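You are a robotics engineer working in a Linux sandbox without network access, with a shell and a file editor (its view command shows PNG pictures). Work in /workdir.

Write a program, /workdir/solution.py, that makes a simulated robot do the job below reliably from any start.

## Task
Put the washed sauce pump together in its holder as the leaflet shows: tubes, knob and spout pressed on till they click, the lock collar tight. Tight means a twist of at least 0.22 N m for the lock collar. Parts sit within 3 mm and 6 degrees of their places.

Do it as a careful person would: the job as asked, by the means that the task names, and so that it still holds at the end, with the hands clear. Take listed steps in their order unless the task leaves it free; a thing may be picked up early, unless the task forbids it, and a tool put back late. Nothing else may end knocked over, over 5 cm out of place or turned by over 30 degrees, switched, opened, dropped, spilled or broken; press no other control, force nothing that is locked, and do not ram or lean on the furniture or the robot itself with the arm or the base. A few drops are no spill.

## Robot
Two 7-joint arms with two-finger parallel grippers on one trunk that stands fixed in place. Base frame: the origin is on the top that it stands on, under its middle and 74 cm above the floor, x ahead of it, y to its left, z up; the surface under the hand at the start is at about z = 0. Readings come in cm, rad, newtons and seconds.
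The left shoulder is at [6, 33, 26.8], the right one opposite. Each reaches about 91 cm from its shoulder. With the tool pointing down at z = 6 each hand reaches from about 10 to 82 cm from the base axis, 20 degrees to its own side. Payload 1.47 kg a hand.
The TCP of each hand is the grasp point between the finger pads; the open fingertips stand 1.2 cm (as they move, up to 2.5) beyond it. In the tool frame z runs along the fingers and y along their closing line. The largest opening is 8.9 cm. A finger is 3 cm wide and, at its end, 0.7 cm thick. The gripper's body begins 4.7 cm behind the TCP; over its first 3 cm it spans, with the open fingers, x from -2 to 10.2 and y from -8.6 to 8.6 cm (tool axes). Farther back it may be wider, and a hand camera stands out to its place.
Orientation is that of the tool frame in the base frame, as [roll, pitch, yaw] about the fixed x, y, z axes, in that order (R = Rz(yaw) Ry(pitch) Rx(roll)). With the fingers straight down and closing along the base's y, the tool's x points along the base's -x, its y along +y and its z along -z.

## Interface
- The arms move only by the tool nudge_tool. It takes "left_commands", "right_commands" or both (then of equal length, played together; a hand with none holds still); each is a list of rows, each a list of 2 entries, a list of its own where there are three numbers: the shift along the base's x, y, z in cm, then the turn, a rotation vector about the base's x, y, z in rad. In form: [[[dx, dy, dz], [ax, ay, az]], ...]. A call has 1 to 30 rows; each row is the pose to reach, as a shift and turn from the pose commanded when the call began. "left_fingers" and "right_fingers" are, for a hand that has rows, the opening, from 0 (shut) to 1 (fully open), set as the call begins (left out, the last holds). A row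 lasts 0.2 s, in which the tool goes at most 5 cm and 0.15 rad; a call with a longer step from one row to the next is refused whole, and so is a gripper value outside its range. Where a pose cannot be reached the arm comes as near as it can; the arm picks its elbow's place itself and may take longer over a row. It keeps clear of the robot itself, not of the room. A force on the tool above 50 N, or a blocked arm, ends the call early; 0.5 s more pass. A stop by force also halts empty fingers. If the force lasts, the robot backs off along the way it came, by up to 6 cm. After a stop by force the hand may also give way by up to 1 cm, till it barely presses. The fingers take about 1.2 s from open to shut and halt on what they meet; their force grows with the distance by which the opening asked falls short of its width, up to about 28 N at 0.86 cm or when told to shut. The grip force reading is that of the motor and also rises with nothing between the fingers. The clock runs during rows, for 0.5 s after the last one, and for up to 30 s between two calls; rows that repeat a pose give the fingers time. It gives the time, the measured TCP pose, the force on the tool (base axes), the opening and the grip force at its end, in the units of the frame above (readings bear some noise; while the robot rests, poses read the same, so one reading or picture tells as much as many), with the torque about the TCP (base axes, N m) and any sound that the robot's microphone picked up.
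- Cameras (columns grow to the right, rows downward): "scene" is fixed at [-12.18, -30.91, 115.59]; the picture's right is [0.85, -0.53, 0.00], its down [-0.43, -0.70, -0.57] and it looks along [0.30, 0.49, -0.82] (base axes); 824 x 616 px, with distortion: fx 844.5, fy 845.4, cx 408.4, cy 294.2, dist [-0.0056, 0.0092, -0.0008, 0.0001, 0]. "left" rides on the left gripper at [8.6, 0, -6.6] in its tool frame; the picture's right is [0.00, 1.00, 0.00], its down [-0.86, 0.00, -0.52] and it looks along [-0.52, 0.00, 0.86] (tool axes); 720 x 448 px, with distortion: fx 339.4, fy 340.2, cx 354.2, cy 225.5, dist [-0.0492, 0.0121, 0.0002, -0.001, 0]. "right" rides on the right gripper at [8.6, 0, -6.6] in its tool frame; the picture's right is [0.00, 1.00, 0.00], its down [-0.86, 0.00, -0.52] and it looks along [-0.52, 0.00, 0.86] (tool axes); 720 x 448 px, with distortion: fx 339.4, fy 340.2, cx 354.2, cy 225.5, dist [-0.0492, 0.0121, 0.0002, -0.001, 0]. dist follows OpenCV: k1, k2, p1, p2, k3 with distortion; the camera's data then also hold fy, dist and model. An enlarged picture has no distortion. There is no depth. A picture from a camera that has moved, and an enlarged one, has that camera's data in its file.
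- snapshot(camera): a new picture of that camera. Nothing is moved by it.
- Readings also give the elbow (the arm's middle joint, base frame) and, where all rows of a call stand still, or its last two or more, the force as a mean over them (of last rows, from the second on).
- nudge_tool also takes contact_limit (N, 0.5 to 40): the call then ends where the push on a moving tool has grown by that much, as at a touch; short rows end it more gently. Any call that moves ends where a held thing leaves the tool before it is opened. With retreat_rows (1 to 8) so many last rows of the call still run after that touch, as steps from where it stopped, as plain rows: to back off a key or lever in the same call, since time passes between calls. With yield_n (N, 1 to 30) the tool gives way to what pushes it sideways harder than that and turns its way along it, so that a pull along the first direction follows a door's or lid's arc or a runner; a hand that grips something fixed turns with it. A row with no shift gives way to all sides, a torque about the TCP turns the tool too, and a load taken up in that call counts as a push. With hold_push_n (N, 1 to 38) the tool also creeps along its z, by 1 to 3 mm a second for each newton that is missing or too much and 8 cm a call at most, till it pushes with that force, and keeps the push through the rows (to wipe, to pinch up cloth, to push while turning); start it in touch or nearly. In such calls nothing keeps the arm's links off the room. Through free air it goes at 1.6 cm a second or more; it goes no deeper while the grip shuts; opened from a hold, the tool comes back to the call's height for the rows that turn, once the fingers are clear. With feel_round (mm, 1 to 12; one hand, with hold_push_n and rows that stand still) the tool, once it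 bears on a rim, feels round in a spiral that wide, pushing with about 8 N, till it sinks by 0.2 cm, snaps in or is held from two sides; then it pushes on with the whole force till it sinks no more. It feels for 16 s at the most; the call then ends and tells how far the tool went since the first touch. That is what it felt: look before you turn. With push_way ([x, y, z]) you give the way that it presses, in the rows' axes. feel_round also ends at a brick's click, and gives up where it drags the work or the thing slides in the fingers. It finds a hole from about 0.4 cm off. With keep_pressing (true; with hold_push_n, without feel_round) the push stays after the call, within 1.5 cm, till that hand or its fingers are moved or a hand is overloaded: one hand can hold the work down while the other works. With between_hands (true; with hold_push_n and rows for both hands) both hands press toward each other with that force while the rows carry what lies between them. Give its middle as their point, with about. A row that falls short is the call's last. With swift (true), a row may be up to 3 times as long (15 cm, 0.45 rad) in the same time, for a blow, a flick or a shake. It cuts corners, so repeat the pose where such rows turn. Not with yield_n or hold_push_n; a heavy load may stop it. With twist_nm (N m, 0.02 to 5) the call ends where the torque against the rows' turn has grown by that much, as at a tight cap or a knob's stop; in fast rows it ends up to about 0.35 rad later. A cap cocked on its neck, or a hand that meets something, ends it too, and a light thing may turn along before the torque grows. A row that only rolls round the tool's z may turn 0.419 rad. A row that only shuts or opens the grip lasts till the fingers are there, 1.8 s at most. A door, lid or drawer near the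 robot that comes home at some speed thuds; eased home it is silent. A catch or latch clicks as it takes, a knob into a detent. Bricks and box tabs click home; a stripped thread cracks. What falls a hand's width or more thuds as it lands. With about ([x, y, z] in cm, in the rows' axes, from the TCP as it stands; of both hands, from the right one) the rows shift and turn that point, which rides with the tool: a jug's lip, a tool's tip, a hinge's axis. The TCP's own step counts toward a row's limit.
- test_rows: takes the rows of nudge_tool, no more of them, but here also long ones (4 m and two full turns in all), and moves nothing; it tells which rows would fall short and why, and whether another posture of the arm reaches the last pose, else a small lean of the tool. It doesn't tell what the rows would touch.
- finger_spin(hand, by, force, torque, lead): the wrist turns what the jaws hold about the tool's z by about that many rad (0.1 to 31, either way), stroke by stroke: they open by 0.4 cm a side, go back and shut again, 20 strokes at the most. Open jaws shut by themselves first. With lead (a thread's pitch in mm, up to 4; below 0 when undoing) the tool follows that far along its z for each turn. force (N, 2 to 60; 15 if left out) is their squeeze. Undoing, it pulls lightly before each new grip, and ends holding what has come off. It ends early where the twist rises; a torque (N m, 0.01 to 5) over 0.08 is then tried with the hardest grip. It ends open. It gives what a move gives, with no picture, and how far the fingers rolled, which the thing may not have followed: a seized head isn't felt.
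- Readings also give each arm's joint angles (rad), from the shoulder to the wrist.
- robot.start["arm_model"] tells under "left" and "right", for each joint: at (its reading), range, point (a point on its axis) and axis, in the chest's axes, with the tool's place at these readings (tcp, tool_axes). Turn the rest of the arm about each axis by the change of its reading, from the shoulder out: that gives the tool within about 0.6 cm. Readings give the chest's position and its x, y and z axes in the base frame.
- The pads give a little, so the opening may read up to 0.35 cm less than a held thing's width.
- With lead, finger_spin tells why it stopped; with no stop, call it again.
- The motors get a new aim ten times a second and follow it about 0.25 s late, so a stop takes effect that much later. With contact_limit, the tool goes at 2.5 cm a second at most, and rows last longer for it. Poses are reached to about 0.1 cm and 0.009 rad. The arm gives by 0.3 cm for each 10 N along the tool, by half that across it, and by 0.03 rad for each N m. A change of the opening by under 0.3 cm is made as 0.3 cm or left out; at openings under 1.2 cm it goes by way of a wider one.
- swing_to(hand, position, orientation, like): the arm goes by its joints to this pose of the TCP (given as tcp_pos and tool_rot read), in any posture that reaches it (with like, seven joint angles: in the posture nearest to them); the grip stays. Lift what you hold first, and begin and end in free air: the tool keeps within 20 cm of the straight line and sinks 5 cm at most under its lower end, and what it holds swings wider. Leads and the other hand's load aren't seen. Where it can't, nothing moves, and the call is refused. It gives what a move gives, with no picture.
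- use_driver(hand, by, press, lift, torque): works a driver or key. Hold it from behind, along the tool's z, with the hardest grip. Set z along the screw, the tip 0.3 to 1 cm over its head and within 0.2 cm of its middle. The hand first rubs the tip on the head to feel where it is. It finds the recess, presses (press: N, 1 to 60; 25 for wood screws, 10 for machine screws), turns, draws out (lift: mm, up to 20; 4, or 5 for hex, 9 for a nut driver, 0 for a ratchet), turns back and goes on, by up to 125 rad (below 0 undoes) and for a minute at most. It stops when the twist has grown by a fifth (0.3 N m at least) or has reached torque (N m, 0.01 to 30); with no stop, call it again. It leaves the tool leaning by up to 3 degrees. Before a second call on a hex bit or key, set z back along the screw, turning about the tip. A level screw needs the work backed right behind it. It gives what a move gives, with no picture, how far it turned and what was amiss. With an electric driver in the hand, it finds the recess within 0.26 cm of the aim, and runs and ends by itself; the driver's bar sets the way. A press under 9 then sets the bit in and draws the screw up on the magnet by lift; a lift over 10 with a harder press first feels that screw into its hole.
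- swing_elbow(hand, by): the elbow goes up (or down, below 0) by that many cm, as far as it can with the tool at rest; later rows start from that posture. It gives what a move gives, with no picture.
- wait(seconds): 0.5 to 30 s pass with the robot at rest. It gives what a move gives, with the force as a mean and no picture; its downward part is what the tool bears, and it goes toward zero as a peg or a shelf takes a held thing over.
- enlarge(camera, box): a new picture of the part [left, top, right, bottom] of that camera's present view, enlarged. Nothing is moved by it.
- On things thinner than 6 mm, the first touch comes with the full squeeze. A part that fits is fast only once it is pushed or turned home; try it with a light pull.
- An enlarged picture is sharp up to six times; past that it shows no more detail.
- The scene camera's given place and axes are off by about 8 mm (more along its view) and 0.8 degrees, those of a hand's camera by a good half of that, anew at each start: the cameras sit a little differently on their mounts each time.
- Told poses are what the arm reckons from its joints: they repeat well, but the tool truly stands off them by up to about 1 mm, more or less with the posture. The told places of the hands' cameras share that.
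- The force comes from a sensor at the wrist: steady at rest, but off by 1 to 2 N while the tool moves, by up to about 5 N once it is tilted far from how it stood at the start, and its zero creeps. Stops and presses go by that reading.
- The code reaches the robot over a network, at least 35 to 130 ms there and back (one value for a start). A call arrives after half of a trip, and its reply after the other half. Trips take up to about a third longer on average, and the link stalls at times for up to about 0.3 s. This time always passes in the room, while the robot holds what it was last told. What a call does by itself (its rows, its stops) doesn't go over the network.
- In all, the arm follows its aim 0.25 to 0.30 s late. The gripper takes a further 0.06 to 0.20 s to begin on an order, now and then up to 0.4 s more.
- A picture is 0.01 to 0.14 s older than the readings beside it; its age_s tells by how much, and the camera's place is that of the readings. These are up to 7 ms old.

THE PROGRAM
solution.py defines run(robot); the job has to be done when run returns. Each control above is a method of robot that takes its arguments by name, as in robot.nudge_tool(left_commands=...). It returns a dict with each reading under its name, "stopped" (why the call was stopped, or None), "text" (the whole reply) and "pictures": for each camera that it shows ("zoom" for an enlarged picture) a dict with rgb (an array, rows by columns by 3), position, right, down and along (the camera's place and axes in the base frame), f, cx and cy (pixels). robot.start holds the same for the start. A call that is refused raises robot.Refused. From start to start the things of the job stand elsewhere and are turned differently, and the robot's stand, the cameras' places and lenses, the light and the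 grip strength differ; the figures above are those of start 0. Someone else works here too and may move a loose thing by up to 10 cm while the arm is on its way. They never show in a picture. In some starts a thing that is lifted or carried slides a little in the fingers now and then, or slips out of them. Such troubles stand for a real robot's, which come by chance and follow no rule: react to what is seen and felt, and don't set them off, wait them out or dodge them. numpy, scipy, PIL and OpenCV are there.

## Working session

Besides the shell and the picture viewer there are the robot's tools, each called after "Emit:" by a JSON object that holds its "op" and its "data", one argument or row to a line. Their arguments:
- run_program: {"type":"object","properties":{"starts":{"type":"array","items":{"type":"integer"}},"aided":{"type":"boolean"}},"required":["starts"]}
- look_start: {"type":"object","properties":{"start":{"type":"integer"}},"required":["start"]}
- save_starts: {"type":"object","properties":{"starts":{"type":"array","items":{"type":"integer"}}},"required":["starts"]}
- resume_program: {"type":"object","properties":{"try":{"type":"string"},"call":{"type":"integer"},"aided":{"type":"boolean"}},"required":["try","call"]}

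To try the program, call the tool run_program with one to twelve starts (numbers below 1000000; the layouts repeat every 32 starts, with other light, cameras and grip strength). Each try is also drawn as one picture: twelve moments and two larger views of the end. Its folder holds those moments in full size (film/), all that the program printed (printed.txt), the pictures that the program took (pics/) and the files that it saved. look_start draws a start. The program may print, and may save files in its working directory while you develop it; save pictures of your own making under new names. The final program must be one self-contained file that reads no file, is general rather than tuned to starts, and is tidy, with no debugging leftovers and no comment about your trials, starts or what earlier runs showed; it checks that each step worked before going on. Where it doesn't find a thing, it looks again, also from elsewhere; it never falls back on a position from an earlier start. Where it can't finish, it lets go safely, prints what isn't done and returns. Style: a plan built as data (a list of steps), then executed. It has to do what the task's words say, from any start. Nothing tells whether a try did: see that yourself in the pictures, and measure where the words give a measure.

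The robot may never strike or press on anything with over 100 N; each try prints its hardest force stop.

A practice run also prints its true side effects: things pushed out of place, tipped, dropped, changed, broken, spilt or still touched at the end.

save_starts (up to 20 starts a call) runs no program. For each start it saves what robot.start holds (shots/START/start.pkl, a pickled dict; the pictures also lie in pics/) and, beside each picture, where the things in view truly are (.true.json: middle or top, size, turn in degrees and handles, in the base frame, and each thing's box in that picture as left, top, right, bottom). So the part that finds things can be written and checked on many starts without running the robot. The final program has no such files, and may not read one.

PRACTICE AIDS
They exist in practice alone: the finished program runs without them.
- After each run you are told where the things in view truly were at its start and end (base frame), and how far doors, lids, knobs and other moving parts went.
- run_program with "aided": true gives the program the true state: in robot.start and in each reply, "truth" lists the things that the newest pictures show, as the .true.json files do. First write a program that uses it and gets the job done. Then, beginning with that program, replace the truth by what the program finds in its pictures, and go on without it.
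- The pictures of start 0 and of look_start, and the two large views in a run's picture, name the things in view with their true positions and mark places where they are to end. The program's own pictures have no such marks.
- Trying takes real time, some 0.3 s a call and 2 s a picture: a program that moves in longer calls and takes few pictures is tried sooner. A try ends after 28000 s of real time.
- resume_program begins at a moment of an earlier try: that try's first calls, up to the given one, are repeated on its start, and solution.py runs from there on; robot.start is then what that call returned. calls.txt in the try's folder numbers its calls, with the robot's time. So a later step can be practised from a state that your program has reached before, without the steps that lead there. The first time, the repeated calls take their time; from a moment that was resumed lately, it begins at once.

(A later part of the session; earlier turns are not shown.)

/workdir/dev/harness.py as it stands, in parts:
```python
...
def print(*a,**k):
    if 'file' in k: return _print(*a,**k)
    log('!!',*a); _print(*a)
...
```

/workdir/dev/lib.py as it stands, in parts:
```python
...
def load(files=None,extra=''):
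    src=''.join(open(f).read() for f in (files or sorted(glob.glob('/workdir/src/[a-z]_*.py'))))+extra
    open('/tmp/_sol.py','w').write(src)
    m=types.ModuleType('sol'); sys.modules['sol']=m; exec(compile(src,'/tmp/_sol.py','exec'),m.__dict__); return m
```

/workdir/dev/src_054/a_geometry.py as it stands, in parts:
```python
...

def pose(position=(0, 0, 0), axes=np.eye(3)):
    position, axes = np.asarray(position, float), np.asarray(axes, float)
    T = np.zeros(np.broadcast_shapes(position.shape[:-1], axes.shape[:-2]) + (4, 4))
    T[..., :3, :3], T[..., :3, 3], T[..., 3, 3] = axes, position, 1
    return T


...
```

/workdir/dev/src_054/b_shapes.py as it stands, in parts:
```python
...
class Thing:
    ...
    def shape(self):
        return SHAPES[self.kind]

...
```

```bash
cd /workdir && cat src/g_building.py
```

```text
# ---------------------------------------------------------------- building

WORK_YAW = -np.pi / 2       # parts are built in with the hand's camera on this side of the station
TRIES = 8
# What is added to the aim (x, y in the station's frame) at each try to set a part on.
NUDGES = ((0, 0), (0, 0), (0, 0.15), (0, 0), (0, -0.15), (0.15, 0), (0, 0), (-0.15, 0))
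# How far each guide may stand aside at its lower end, and how far it may lean.
PLAY = {"foot": (0.2, 0.004), "barrel": (0.15, 0.02), "tube": (0.15, 0.02), "plunger": (0.15, 0.04)}
HARDEST = 47.0              # N: the hardest press
FLANGED = ("barrel", "tube")        # the parts that the fingertips press by a flange
INNER = ("ball", "spring", "plunger")       # the parts that go into their guide, not over it
OFF_DISTANCE = 0.14         # so far the barrel's top may be off its distance from the tube for the cover to go on
ASKEW = (0.055, 0.085)      # so far the spout may point aside: as it is put on, and after it has been turned
STROKE = 0.9                # the hand turns the collar from so far on one side of WORK_YAW to the other
LAST_STROKE = 0.3           # the same for the strokes that tighten it
# N m: the twist at which the collar begins to seat, the least that is accepted, and the one aimed at.
SNUG, ENOUGH, TIGHT = 0.11, 0.27, 0.33


@dataclass(frozen=True)
class Step:
    """A step of the job.  Heights are those of the part over its seat."""
    part: str
    action: str             # the method of Builder that does it
    onto: tuple = ()        # what guides the part on its way down, each with the height at which they meet
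    home: float = 0.0       # below this height it is on, and may be let go or pressed or screwed home
    peek: tuple = (0, 0, 0)     # how far aside (in tool axes) it is held while its place is looked at
    firm: float = 9.0       # N: so hard it may be pushed on a rim to slide in
    rests_on: str = ""      # a hidden part that it must be felt to come down on

    def __str__(self):
        return f"{self.action.replace('_', ' ')} ({self.part})"

    @property
    def clear(self):
        """The height from which the part is lowered."""
        return self.onto[0][1] + 3


class Builder:
    """Carries out the steps of the plan."""

    def __init__(self, robot):
        self.rig = Rig(robot)
        self.scene = Scene(self.rig)
        self.handler = Handler(self.scene)
        self.done, self.misses = set(), Counter()
        self.trim = np.zeros(3)     # what is added to the aim while a part is lowered

    @property
    def arm(self):
        return self.rig.working

    def has_done(self, step):
        return step in self.done and (step.part in self.scene.built or not step.onto)

    def carry_out(self, step):
        """Tries a step; False if it has not worked."""
        self.done.discard(step)
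        try:
            self.handler.empty_hand()
            if self.arm is self.rig.right:
                self.handler.work_with(self.rig.left)
            getattr(self, step.action)(step)
            self.done.add(step)
        except Trouble as trouble:
            print(f"{step}: {trouble}")
        return step in self.done

    def withdraw(self):
        """Lets go of anything that is still held, and lifts the hand clear."""
        arm = self.arm
        for action in (self.handler.empty_hand, self.put_down_here, lambda: arm.fingers(arm.width + 0.8),
                       lambda: arm.rise(GATE - arm.tool[2, 3])):
            try:
                action()
            except Trouble as trouble:
                print(f"withdraw: {trouble}")

    def put_down_here(self):
        if self.arm.load and not self.arm.load_gone:
            self.arm.sink(shifted(self.arm.aim, -(self.arm.held.points(0.5)[:, 2].min() + 0.5) * UP), 0.3, 3)
            self.handler.let_go(0.8)
        self.arm.load = None

    # -- getting ready

    def survey(self, _):
        """Parks the right hand, and finds the holder, the rack, the leaflet and the parts."""
        scene = self.scene
        found = scene.find_station()
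        self.rig.right.park()
        if not found:
            self.arm.go(turned(shifted(self.arm.aim, 2 * UP), 0.5 * UP, self.arm.aim[:3, 3]), Relief([]), floor=GATE)
            raise Trouble("the holder was not seen")
        views = scene.tour(SURVEY)
        if len(views) < 4 or not scene.calibrate(views):
            raise Trouble("the holder does not fit the pictures")
        scene.take_stock(views)

    def clear_foot(self, _):
        """Moves away what lies on the foot or stands too near it."""
        scene = self.scene
        for name in WANTED:
            for _ in range(TRIES):
                self.handler.locate(name)
                if not scene.crowds_the_foot(scene.parts[name]):
                    break
                self.handler.move_aside(name)
            else:
                raise Trouble(f"the {kind_of(name)} could not be moved away")

    def lay_ready(self, step):
        self.handler.make_handy(step.part)

    # -- bringing a part to its place

    def height(self, step):
        return self.arm.held.T[2, 3] - self.scene.seat(step.part)[2, 3]

    def tool_for(self, step, height):
        """The tool pose at which the part in the hand stands upright so far over its seat."""
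        seat, load = shifted(self.scene.seat(step.part), height * UP), self.arm.load
        if load.kind not in KEYED:
            seat[:3, :3] = self.scene.foot.T[:3, :3] @ spin(azimuth(downward(WORK_YAW) @ load.T[:3, 0]))
        return seat @ inverse(load.T)

    def aside(self, name, z):
        """How far from its place a guide stands at a height over the table."""
        if name == "foot":
            return np.zeros(3)
        part = self.scene.parts[name]
        along = min(z - part.T[2, 3], part.shape.solids[-1].high[2])
        return (part.T[:3, 3] + along * part.T[:3, 2] - self.scene.seat(name)[:3, 3]) * [1, 1, 0]

    def way(self, step, height):
        """The tool pose at which the part in the hand is in line with its guides, so far over its seat."""
        scene, tool = self.scene, self.tool_for(step, height)
        (first, _), (last, mouth) = step.onto[0], step.onto[-1]
        a, b = (self.aside(name, scene.seat(step.part)[2, 3] + height) for name in (first, last))
        share = ramp(height - mouth, 0.3, 1.5)
        if first != last:
            p, q = (scene.seat(name)[:3, 3] * [1, 1, 0] for name in (first, last))
            tool = turned(tool, np.cross(q - p, b - a) / ((q - p) @ (q - p) + 0.01), share * p + (1 - share) * q)
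        return shifted(tool, share * a + (1 - share) * b + self.trim)

    def measure_guide(self, name, view, leans=(0.0,)):
        """Fits the foot or a part that is built in to a picture, from these leans along the foot."""
        scene, (shift, tilt) = self.scene, PLAY[name]
        thing = scene.foot if name == "foot" else scene.parts[name]
        seen, others = Thing(thing.kind, thing.T), scene.things(without=thing)
        others += [self.arm.held] if self.arm.load else []
        starts = turned(thing.T, np.outer(leans, scene.foot.T[:3, 0]), thing.T[:3, 3])
        slack = [shift, shift, 0.01, tilt, tilt, 0.01]
        if fit_from(starts, seen, [view], slack, shift + 8 * tilt, others, pivot=thing.T[:3, 3]) > 0.3:
            thing.T = pose(seen.T[:3, 3] * [1, 1, 0], spin(azimuth(seen.T[:3, 0]))) if name == "foot" else seen.T

    def line_up(self, step):
        """Brings the part over its place by a picture of both."""
        arm, scene = self.arm, self.scene
        over = self.tool_for(step, step.clear)
        peek = over @ pose(step.peek)
        if np.linalg.norm((arm.aim - over)[:2, 3]) < 1 and np.linalg.norm(turn_between(arm.aim, over)) < 0.2:
            arm.travel(arm.line(arm.aim, shifted(arm.aim, (peek - arm.aim)[2, 3] * UP), peek))
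        elif not arm.go(peek, Relief(scene.things()), [over, self.tool_for(step, 0)]):
            raise Trouble("the arm found no way to the pump")
        rims = [scene.seat(step.part if name == "foot" else name)[:3, 3] * [1, 1, 0] + 2 * circle(2, 1)
                + (scene.seat(step.part)[2, 3] + mouth - 1.5) * UP for name, mouth in step.onto]
        view = scene.picture(arm.held.points(1.0), *rims)
        if not (scene.measure_load(view, [0.05, 0.03, 0.4, 0.005, 0.02, 0.02])
                or scene.measure_load(view, [0.5, 0.05, 0.8, 0.01, 0.15, 0.1])):
            raise Trouble(f"the {arm.load.kind} does not sit in the fingers as it should")
        for name, _ in step.onto:
            self.measure_guide(name, view)
        start = self.way(step, step.clear - 0.2)
        arm.travel(arm.line(arm.aim, shifted(start, (arm.aim - start)[2, 3] * UP), start))
        arm.tare()

    def clicked(self):
        """Whether a snap was heard since the part was taken."""
        return any("snap" in sound for sound in self.rig.heard)

    def off_the_rim(self, step):
        """The way that leads a part off the rim on which it stands, as the torque tells where the two touch."""
        arm, scene = self.arm, self.scene
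        guide, _ = min(step.onto, key=lambda met: abs(met[1] - self.height(step)))
        axis, z = scene.seat(step.part if guide == "foot" else guide)[:3, 3], arm.held.T[2, 3]
        lever = ((z - arm.tool[2, 3]) * arm.force + 100 * np.cross(UP, arm.torque)) / max(arm.force[2], 1)
        way = unit((arm.tool[:3, 3] + lever - axis - self.aside(guide, z)) * [1, 1, 0])
        return -way if arm.load.kind in INNER else way

    def lower(self, step, end):
        """Lowers the part along its way to the height end or to where it rests; False if it stays on a rim."""
        arm, rims = self.arm, 0
        nudge, stops = self.trim.copy(), [mouth + over for _, mouth in step.onto for over in (1.9, 1.1, 0.45)] + [end]
        for _ in range(len(stops) + 14):
            stop = next((stop for stop in stops if stop < self.height(step) - 0.25), end)
            path = [self.way(step, height) for height in steps(self.height(step), stop, 0.25)[1:]]
            if not arm.run(path, contact_limit=3):
                if stop == end:
                    return True
                self.trim += ((arm.aim @ arm.load.T - arm.held.T)[:3, 3] + nudge - self.trim) * [0.6, 0.6, 0]
                continue
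            touch = arm.tool[:3, 3]
            if self.height(step) > step.home:
                arm.push(step.firm, 0.25, 0.12)
            if self.height(step) <= step.home:
                return True
            stuck = arm.tool[2, 3] > touch[2] - 0.15
            given = 0.12 * self.off_the_rim(step) if stuck else (arm.tool[:3, 3] - touch) * [1, 1, 0]
            nudge, self.trim, rims = nudge + given, self.trim + given, rims + stuck
            if rims > 3 or np.linalg.norm(nudge) > 0.45:
                break
            if stuck:
                arm.move(self.way(step, self.height(step) + 0.9))
        return False

    def set_on(self, step, end=-0.8):
        """Takes the part and brings it down onto its place, unless it is there already."""
        arm, scene = self.arm, self.scene
        if step.part in scene.built:
            return None
        self.handler.make_handy(step.part)
        if not self.handler.take(step.part, True):
            self.handler.move_aside(step.part)
            raise Trouble("the arm found no way to the part")
        self.rig.heard.clear()
        try:
            for _ in range(3):
                self.trim = scene.foot.T[:3, :2] @ NUDGES[self.misses[step] % len(NUDGES)]
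                self.line_up(step)
                if self.lower(step, end):
                    return None
                self.misses[step] += 1
            raise Trouble("it would not go on")
        except Trouble:
            if np.linalg.norm((arm.held.T - scene.seat(step.part))[:2, 3]) > 1:
                raise
            if not arm.load_gone:
                self.lift_off(step)
                raise
        self.leave(step)
        return self.check(step, step.home)

    def lift_off(self, step):
        self.arm.rise(step.clear - step.peek[2] - self.height(step))

    def let_go(self, step, gap):
        """Opens the fingers, and notes the part as standing on its place."""
        if self.arm.load:
            place, seat = self.arm.held.T[:2, 3], self.scene.seat(step.part)
            if step.action != "drop_in":
                seat[:2, 3] = place
            self.handler.let_go(gap)
            self.scene.parts[step.part].T = seat
            self.scene.built.add(step.part)

    def leave(self, step):
        """Lets go of the part on its place, and lifts the hand over the pump."""
        self.let_go(step, 0.6)
        top = max(self.scene.parts[name].points(0.5)[:, 2].max() for name in self.scene.built)
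        self.arm.rise(max(top, 6) + 4 - self.arm.aim[2, 3])

    def seen(self, step, high=0.0):
        """Whether pictures show a part on its place, or no more than `high` over it; notes how it sits."""
        arm, scene, part = self.arm, self.scene, self.scene.parts[step.part]
        place = part.T
        for turn, slack in ((STROKE, 0.15), (-2 * STROKE, 0.3), (0, 0.5)):
            view = scene.picture(part.points(1.0))
            for height in np.arange(0, high + 0.1, 0.4):
                part.T = shifted(place, height * UP)
                fit_swivelled(part, [view], slack * np.array([1, 1, 0.13, 0.07, 0.07, 0.2]), slack + 0.05,
                              scene.things(without=part))
                score, sight = scene.shown(part, [view])
                part.T = shifted(part.T, -height * UP) if score > 0.4 else place
                if score > 0.4 or sight < 0.18:
                    return True
            arm.travel(arm.line(arm.aim, turned(shifted(arm.aim, 1.5 * UP), turn * UP, arm.aim[:3, 3])))
        return False

    def check(self, step, high=0.0):
        if not self.seen(step, high):
            self.scene.lose(step.part)
            raise Trouble("it is not seen on its place")

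    # -- the ways to build a part in

    def drop_in(self, step):
        """Holds the part into its place as far as the fingers allow, and lets it go."""
        self.set_on(step, end=step.home - 0.1)
        self.leave(step)
        self.check(step)

    def slide_on(self, step):
        """Slides the part down its guides till it rests."""
        self.set_on(step)
        if self.arm.load and self.height(step) < -0.55 and step.rests_on:
            self.lift_off(step)
            self.scene.lose(step.rests_on)
            raise Trouble(f"the {step.rests_on} was not felt under it")
        if self.arm.load and self.height(step) > 0.15:
            self.arm.push(8, self.height(step), 0.15)
            self.arm.relax()
        if self.arm.load and self.height(step) > 0.45:
            self.lift_off(step)
            self.misses[step] += 1
            raise Trouble("it did not go all the way down")
        self.leave(step)
        self.check(step)

    def bridge(self, step):
        """Slides on a part that joins the barrel to the tube."""
        if step.part not in self.scene.built:
            self.true_up()
        self.slide_on(step)

    def true_up(self):
        """Stands the barrel, which can lean a little on its snap, so that its top is at its distance from the tube."""
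        arm, scene, width = self.arm, self.scene, FITTING["barrel"][0]
        barrel, foot, (across, along, _) = scene.parts["barrel"], scene.seat("barrel")[:3, 3], scene.foot.T[:3, :3].T
        top = foot + barrel.shape.solids[0].high[2] * UP
        grip = pose(top + (tip(width) - 0.8) * UP, scene.foot.T[:3, :3] @ downward(WORK_YAW))
        for _ in range(4):
            if not arm.go(shifted(grip, 4.5 * UP), Relief(scene.things()), [grip], EMPTY_FLOOR, width + 1.6):
                raise Trouble("the arm found no way to the pump")
            view = scene.picture(barrel.points(1.0), scene.parts["tube"].points(1.0))
            self.measure_guide("tube", view)
            self.measure_guide("barrel", view, steps(-0.06, 0.06, 0.03))
            error = (self.aside("barrel", top[2]) - self.aside("tube", top[2])) @ along
            if abs(error) < OFF_DISTANCE:
                return
            if not arm.sink(shifted(grip, self.aside("barrel", top[2])), 0.4, 4):
                arm.fingers(width - SQUEEZE)
                leans = steps(0, error / (top - foot)[2], 0.006)[1:]
                arm.run([turned(arm.aim, part * across, foot) for part in leans], contact_limit=6)
                arm.fingers(width + 1.6)
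            arm.rise(4.5)

    def press_on(self, step):
        """Presses a part home till it clicks: in the grip as hard as that holds, and else from on top."""
        self.set_on(step)
        if self.arm.load and not self.clicked():
            self.arm.push(HARDEST if step.part in FLANGED else 12, 2.0, 0.2)
            self.arm.relax()
        self.leave(step)
        if not self.clicked():
            self.press_from_above(step)
        if not self.clicked():
            self.check(step, step.home)
            raise Trouble("it did not click")
        self.seen(step)

    def press_from_above(self, step):
        """Presses on a part's top with the fingertips."""
        arm, part, opening = self.arm, self.scene.parts[step.part], 2.6 * (step.part == "barrel")
        top = pose(apply(part.T, part.shape.solids[0].high[2] * UP[None])[0] + tip(opening) * UP,
                   self.scene.foot.T[:3, :3] @ downward(WORK_YAW))
        over = shifted(top, (step.home + 0.6) * UP)
        arm.fingers(opening)
        arm.travel(arm.line(arm.aim, shifted(top, (arm.aim - top)[2, 3] * UP), over))
        arm.settle(over)
        arm.tare()
        arm.sink(shifted(arm.aim, -(step.home + 1.1) * UP), 0.2, 3)
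        arm.push(HARDEST, 2.0, 0.2)
        arm.relax()
        self.leave(step)
        arm.fingers(5)

    def askew(self, step):
        """By how much a part that is built in is seen to be turned from how the leaflet shows it."""
        if not self.seen(step):
            raise Trouble("it is not seen on its place")
        return wrap(azimuth(self.scene.parts[step.part].T[:3, 0]) - azimuth(self.scene.seat(step.part)[:3, 0]))

    def swivel(self, step):
        """Turns a part that is built in about its own axis, until it points the right way."""
        arm, seat = self.arm, self.scene.seat(step.part)
        (width, (grasp,), _), = grasp_tables(step.part, True)
        for allowed in np.linspace(*ASKEW, 6):
            askew = self.askew(step)
            if abs(askew) < allowed:
                return
            grip = turned(seat @ grasp, askew * UP, seat[:3, 3])
            arm.fingers(width + 1.2)
            arm.travel(arm.line(arm.aim, shifted(grip, (arm.aim - grip)[2, 3] * UP)))
            if not arm.sink(grip, 0.4, 4):
                arm.fingers(width - SQUEEZE)
                arm.run([turned(grip, turn * UP, seat[:3, 3]) for turn in steps(0, -askew, 0.015)[1:]], twist_nm=0.2)
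                arm.fingers(width + 1.2)
            self.leave(step)
        raise Trouble("it does not point the right way")

    def screw_on(self, step):
        """Sets the collar on the thread and turns it, stroke by stroke, until it is tight."""
        arm = self.arm
        self.set_on(step)
        if arm.load:
            arm.push(2.0, 0.3, 0.1)
            self.turn(apply(arm.tool, arm.load.T[None, :3, 3] * [1, 0, 1])[0], STROKE, 0.05)
            self.let_go(step, 0.4)
        else:
            arm.fingers(FITTING["collar"][0] + 1.6)
        tight = self.wind(step)
        self.leave(step)
        if not tight:
            self.check(step, step.home)
            raise Trouble("it did not get tight")

    def wind(self, step):
        """Turns the collar in long strokes while it runs freely, then in short ones; whether it has got tight."""
        arm, width, seat = self.arm, FITTING["collar"][0], self.scene.seat(step.part)[:3, 3]
        snug, twists = False, []
        for _ in range(28):
            yaw = WORK_YAW + (LAST_STROKE if snug else STROKE)
            grip = pose(seat + 2.9 * UP, self.scene.foot.T[:3, :3] @ downward(yaw))
            arm.travel(arm.line(arm.aim, shifted(grip, (arm.aim - grip)[2, 3] * UP), grip))
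            arm.tare()
            arm.fingers(width - SQUEEZE)
            if abs(arm.width - width) > 0.4:
                arm.fingers(width + 0.8)
                return False
            if snug:
                twists.append(self.tighten(seat))
                snug = twists[-1] > SNUG + 0.03
            else:
                snug = self.turn(seat, 2 * STROKE, 0.12) or arm.torque[2] > SNUG
            arm.fingers(width + 0.8)
            if max(twists, default=0) > TIGHT or sum(twist > ENOUGH for twist in twists) > 1:
                print(f"{step}: tight at a twist of {max(twists):.2f} N m")
                return True
        return False

    def turn(self, axis, angle, drop):
        """Turns the hand clockwise about the upright through a point; gives the reason if it was stopped."""
        arm = self.arm
        return arm.run([shifted(turned(arm.aim, -part * angle * UP, axis), -part * drop * UP)
                        for part in steps(0, 1, 0.061 / angle)[1:]], twist_nm=SNUG + 0.02)

    def tighten(self, axis):
        """Turns the hand on in small steps until the collar is tight; gives the greatest twist."""
        arm, greatest = self.arm, 0.0
        for _ in range(round(2 * LAST_STROKE / 0.025)):
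            stopped = arm.run([turned(arm.aim, -part * 0.025 * UP, axis) for part in (0.5, 1)])
            greatest = max(greatest, arm.torque[2])
            if stopped or greatest > TIGHT:
                break
        return greatest
```

```bash
cd /workdir && cat > dev/hidden.py <<'EOF'
"""montage of the zoom pictures that look at the foot: python dev/hidden.py RUN..."""
import sys,glob,json,re,os
import numpy as np, cv2
F={259:(30,31.5),260:(30,36.5),261:(30,1.5),262:(30,31.5),263:(30,1.5),264:(30,31.5),265:(30,31.5),266:(30,1.5),267:(30,1.5),268:(30,1.5)}
for s in map(int,sys.argv[1:]):
    d=f'runs/055_start{s}/pics'
    fs=sorted(glob.glob(d+'/*_zoom.png'),key=lambda f:int(os.path.basename(f).split('_')[0]))
    tiles=[]
    for f in fs:
        c=json.load(open(f[:-3]+'json')); im=cv2.imread(f)
        p=np.array([*F[s],5.0])-c['position']; z=p@c['along']
        u=c['cx']+c['f']*(p@c['right'])/z; v=c['cy']+c['f']*(p@c['down'])/z
        if z>0 and -100<u<im.shape[1]+100 and -100<v<im.shape[0]+400:
            k=200/max(im.shape[:2]); t=np.zeros((200,200,3),np.uint8); r=cv2.resize(im,None,fx=k,fy=k,interpolation=cv2.INTER_AREA); t[:r.shape[0],:r.shape[1]]=r[:200,:200]
            cv2.putText(t,os.path.basename(f)[:3],(2,14),0,0.5,(0,255,255),1); tiles.append(t)
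    while len(tiles)%8: tiles.append(np.zeros((200,200,3),np.uint8))
    cv2.imwrite(f'dev/h{s}.png',np.vstack([np.hstack(tiles[i:i+8]) for i in range(0,len(tiles),8)])); print(s,len(tiles))
EOF
python dev/hidden.py 259 260 261 262 263 264 265 266 267 268
```

```text
259 32
260 32
261 32
262 32
263 32
264 32
265 32
266 32
267 32
268 32
```

View /workdir/dev/h267.png

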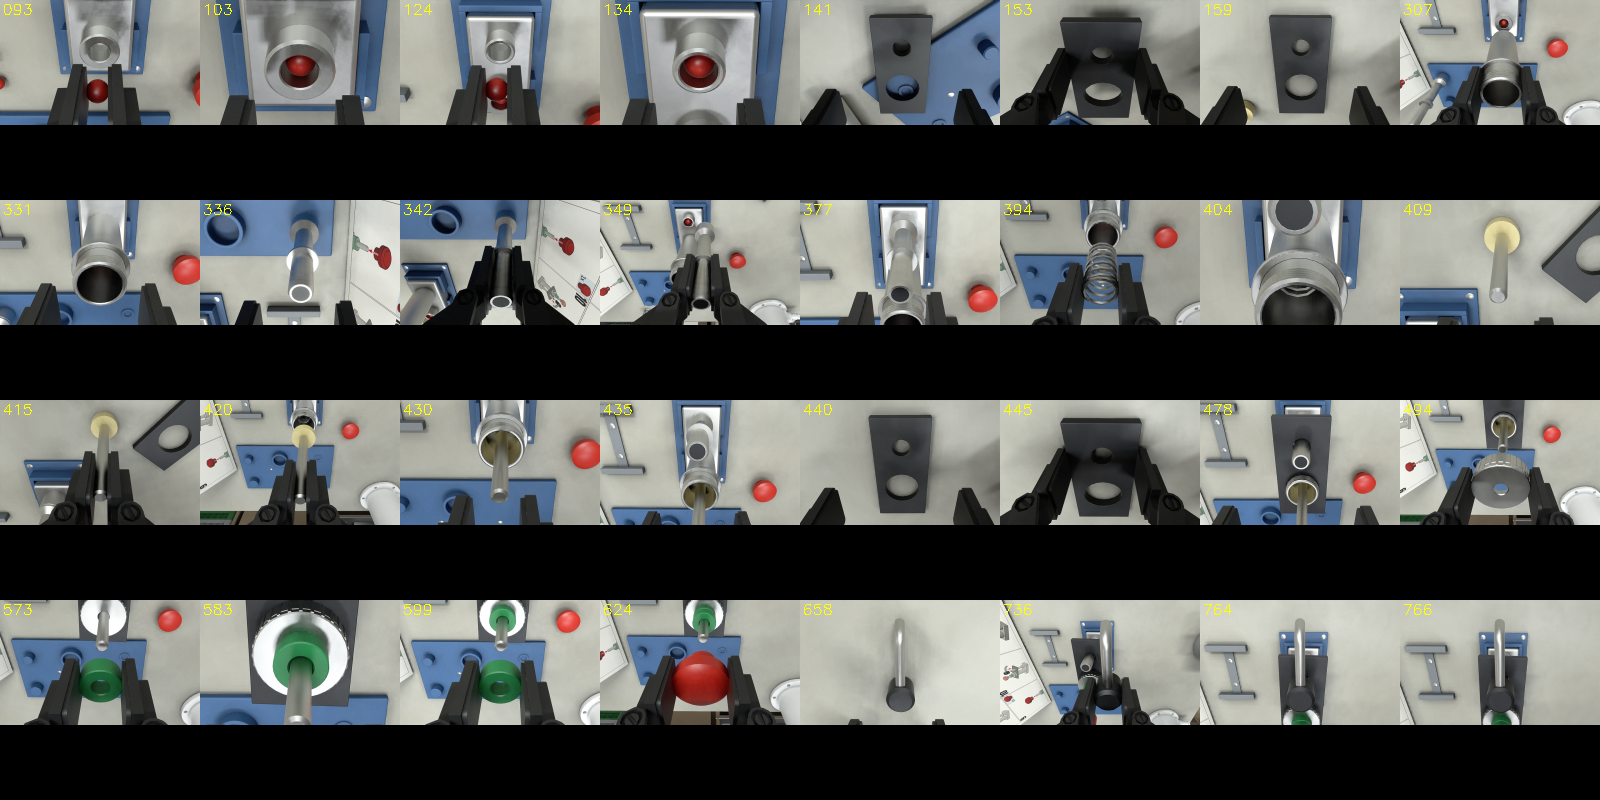

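```bash
cd /workdir && cat > dev/hidden2.py <<'EOF'
import sys,glob,json,os
import numpy as np, cv2
F={259:(30,31.5),260:(30,36.5),261:(30,1.5),262:(30,31.5),263:(30,1.5),264:(30,31.5),265:(30,31.5),266:(30,1.5),267:(30,1.5),268:(30,1.5)}
rows=[]
for s in F:
    d=f'runs/055_start{s}/pics'
    fs=sorted(glob.glob(d+'/*_zoom.png'),key=lambda f:int(os.path.basename(f).split('_')[0]))
    tiles=[]
    for f in fs:
        c=json.load(open(f[:-3]+'json')); im=cv2.imread(f)
        p=np.array(c['position'])
        if abs(p[0]-F[s][0])<1.5 and -13<p[1]-F[s][1]<-5 and c['f']/im.shape[1]>1.55 and p[2]<27:
            t=cv2.resize(im,(200,125),interpolation=cv2.INTER_AREA)
            cv2.putText(t,f"{s}:{os.path.basename(f)[:3]}",(2,14),0,0.5,(0,255,255),1); tiles.append(t)
    print(s,len(tiles))
    tiles=(tiles+[np.zeros((125,200,3),np.uint8)]*4)[:4]
    rows.append(np.hstack(tiles))
cv2.imwrite('dev/hid.png',np.hstack([np.vstack(rows[:5]),np.vstack(rows[5:])]))
EOF
python dev/hidden2.py; for n in 103 134 404; do cat runs/055_start267/pics/${n}_zoom.json; echo; done
```

```text
259 3
260 3
261 3
262 3
263 3
264 4
265 3
266 3
267 3
268 3
{"position": [30.03, -5.3, 16.59], "right": [-1.0, 0.0009, 0.0013], "down": [0.0015, 0.8573, 0.5148], "along": [-0.0006, 0.5148, -0.8573], "f": 1351.0, "cx": 412.9, "cy": 207.1, "age_s": 0.123}
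{"position": [29.92, -10.19, 16.56], "right": [-1.0, 0.0007, 0.0011], "down": [0.0012, 0.8562, 0.5167], "along": [-0.0005, 0.5167, -0.8562], "f": 1351.0, "cx": 416.6, "cy": 218.8, "age_s": 0.11}
{"position": [30.05, -5.1, 25.3], "right": [-1.0, -0.006, 0.0062], "down": [-0.002, 0.8642, 0.5032], "along": [-0.0083, 0.5032, -0.8642], "f": 1347.8, "cx": 408.7, "cy": 382.7, "age_s": 0.094}
```

View /workdir/dev/hid.png

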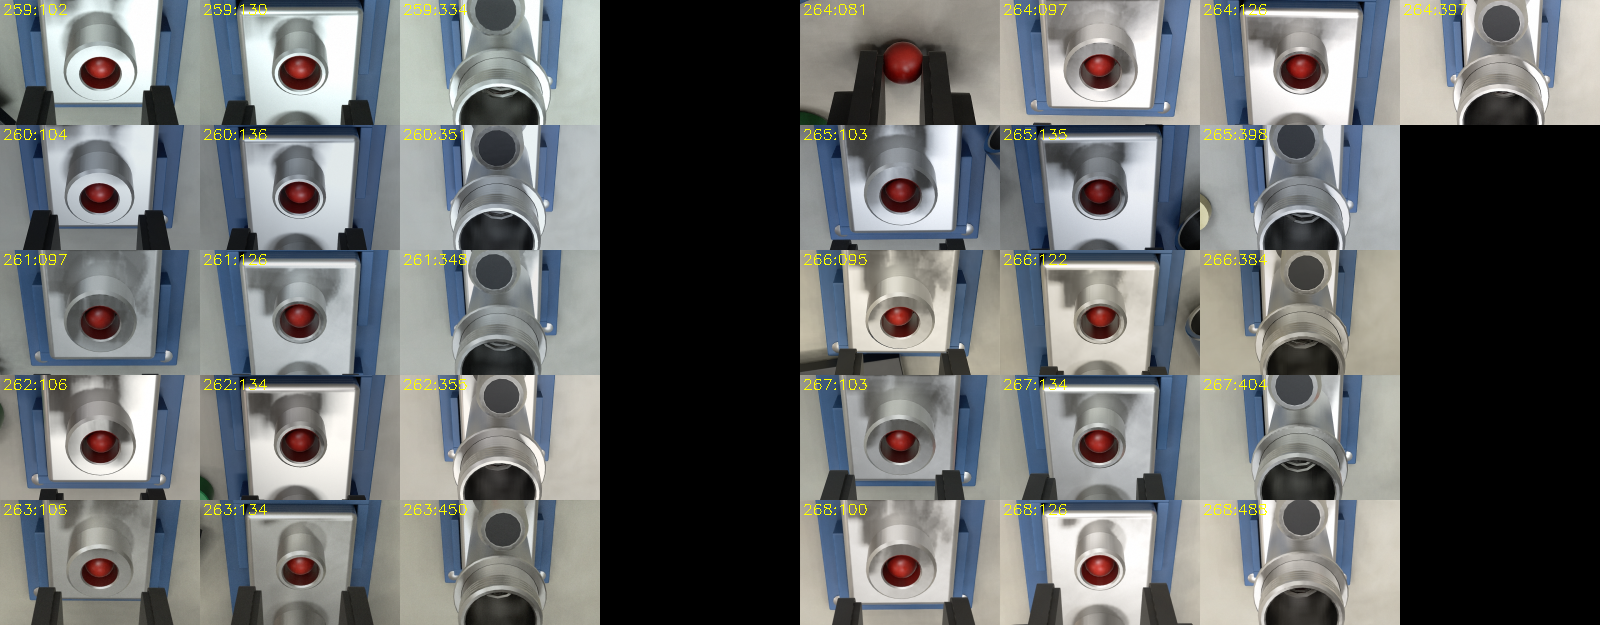

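```bash
cd /workdir && cmp solution.py runs/055_start268/solution.py && cmp solution.py dev/final_055.py && echo identical; python -m pyflakes solution.py 2>&1 | head; grep -n -E "^import|^from|print\(|sleep|open\(|np\.(load|save)" solution.py; grep -n -i -E "#.*(trial|tried|earlier run|seed|debug|todo|hack)|\"\"\".*(trial|earlier run|debug)" solution.py; python - <<'EOF'
import glob,os,cv2,numpy as np
fs=[f for f in sorted(glob.glob('runs/055_start267/pics/*.png')) if 160<int(os.path.basename(f)[:3])<305]
T=[]
for f in fs[:32]:
    t=cv2.resize(cv2.imread(f),(200,125),interpolation=cv2.INTER_AREA); cv2.putText(t,os.path.basename(f)[:3],(2,14),0,0.5,(0,255,255),1); T.append(t)
while len(T)%8: T.append(np.zeros((125,200,3),np.uint8))
cv2.imwrite('dev/s267.png',np.vstack([np.hstack(T[i:i+8]) for i in range(0,len(T),8)]))
EOF
```

```text
identical
python3.13: No module named pyflakes
8:import functools
9:import itertools
10:from collections import Counter
11:from dataclasses import dataclass
13:import cv2
14:import numpy as np
15:from scipy.spatial import ConvexHull
16:from scipy.spatial.transform import Rotation
2065:            print(f"{step}: {trouble}")
2076:                print(f"withdraw: {trouble}")
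2427:                print(f"{step}: tight at a twist of {max(twists):.2f} N m")
2476:    print("not done: " + ", ".join(map(str, left)) if left else "the pump is put together")
```

View /workdir/dev/s267.png

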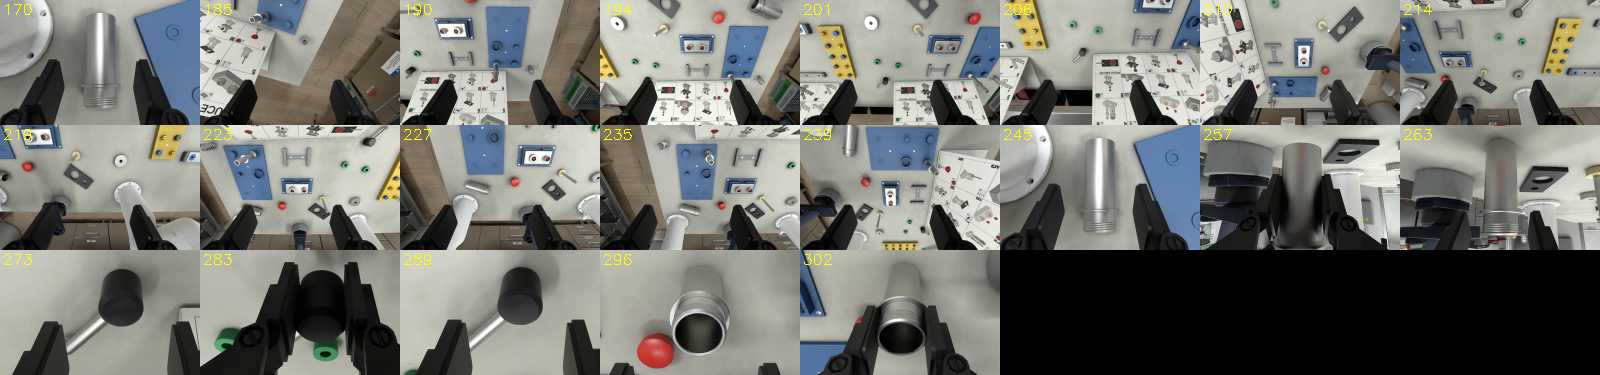

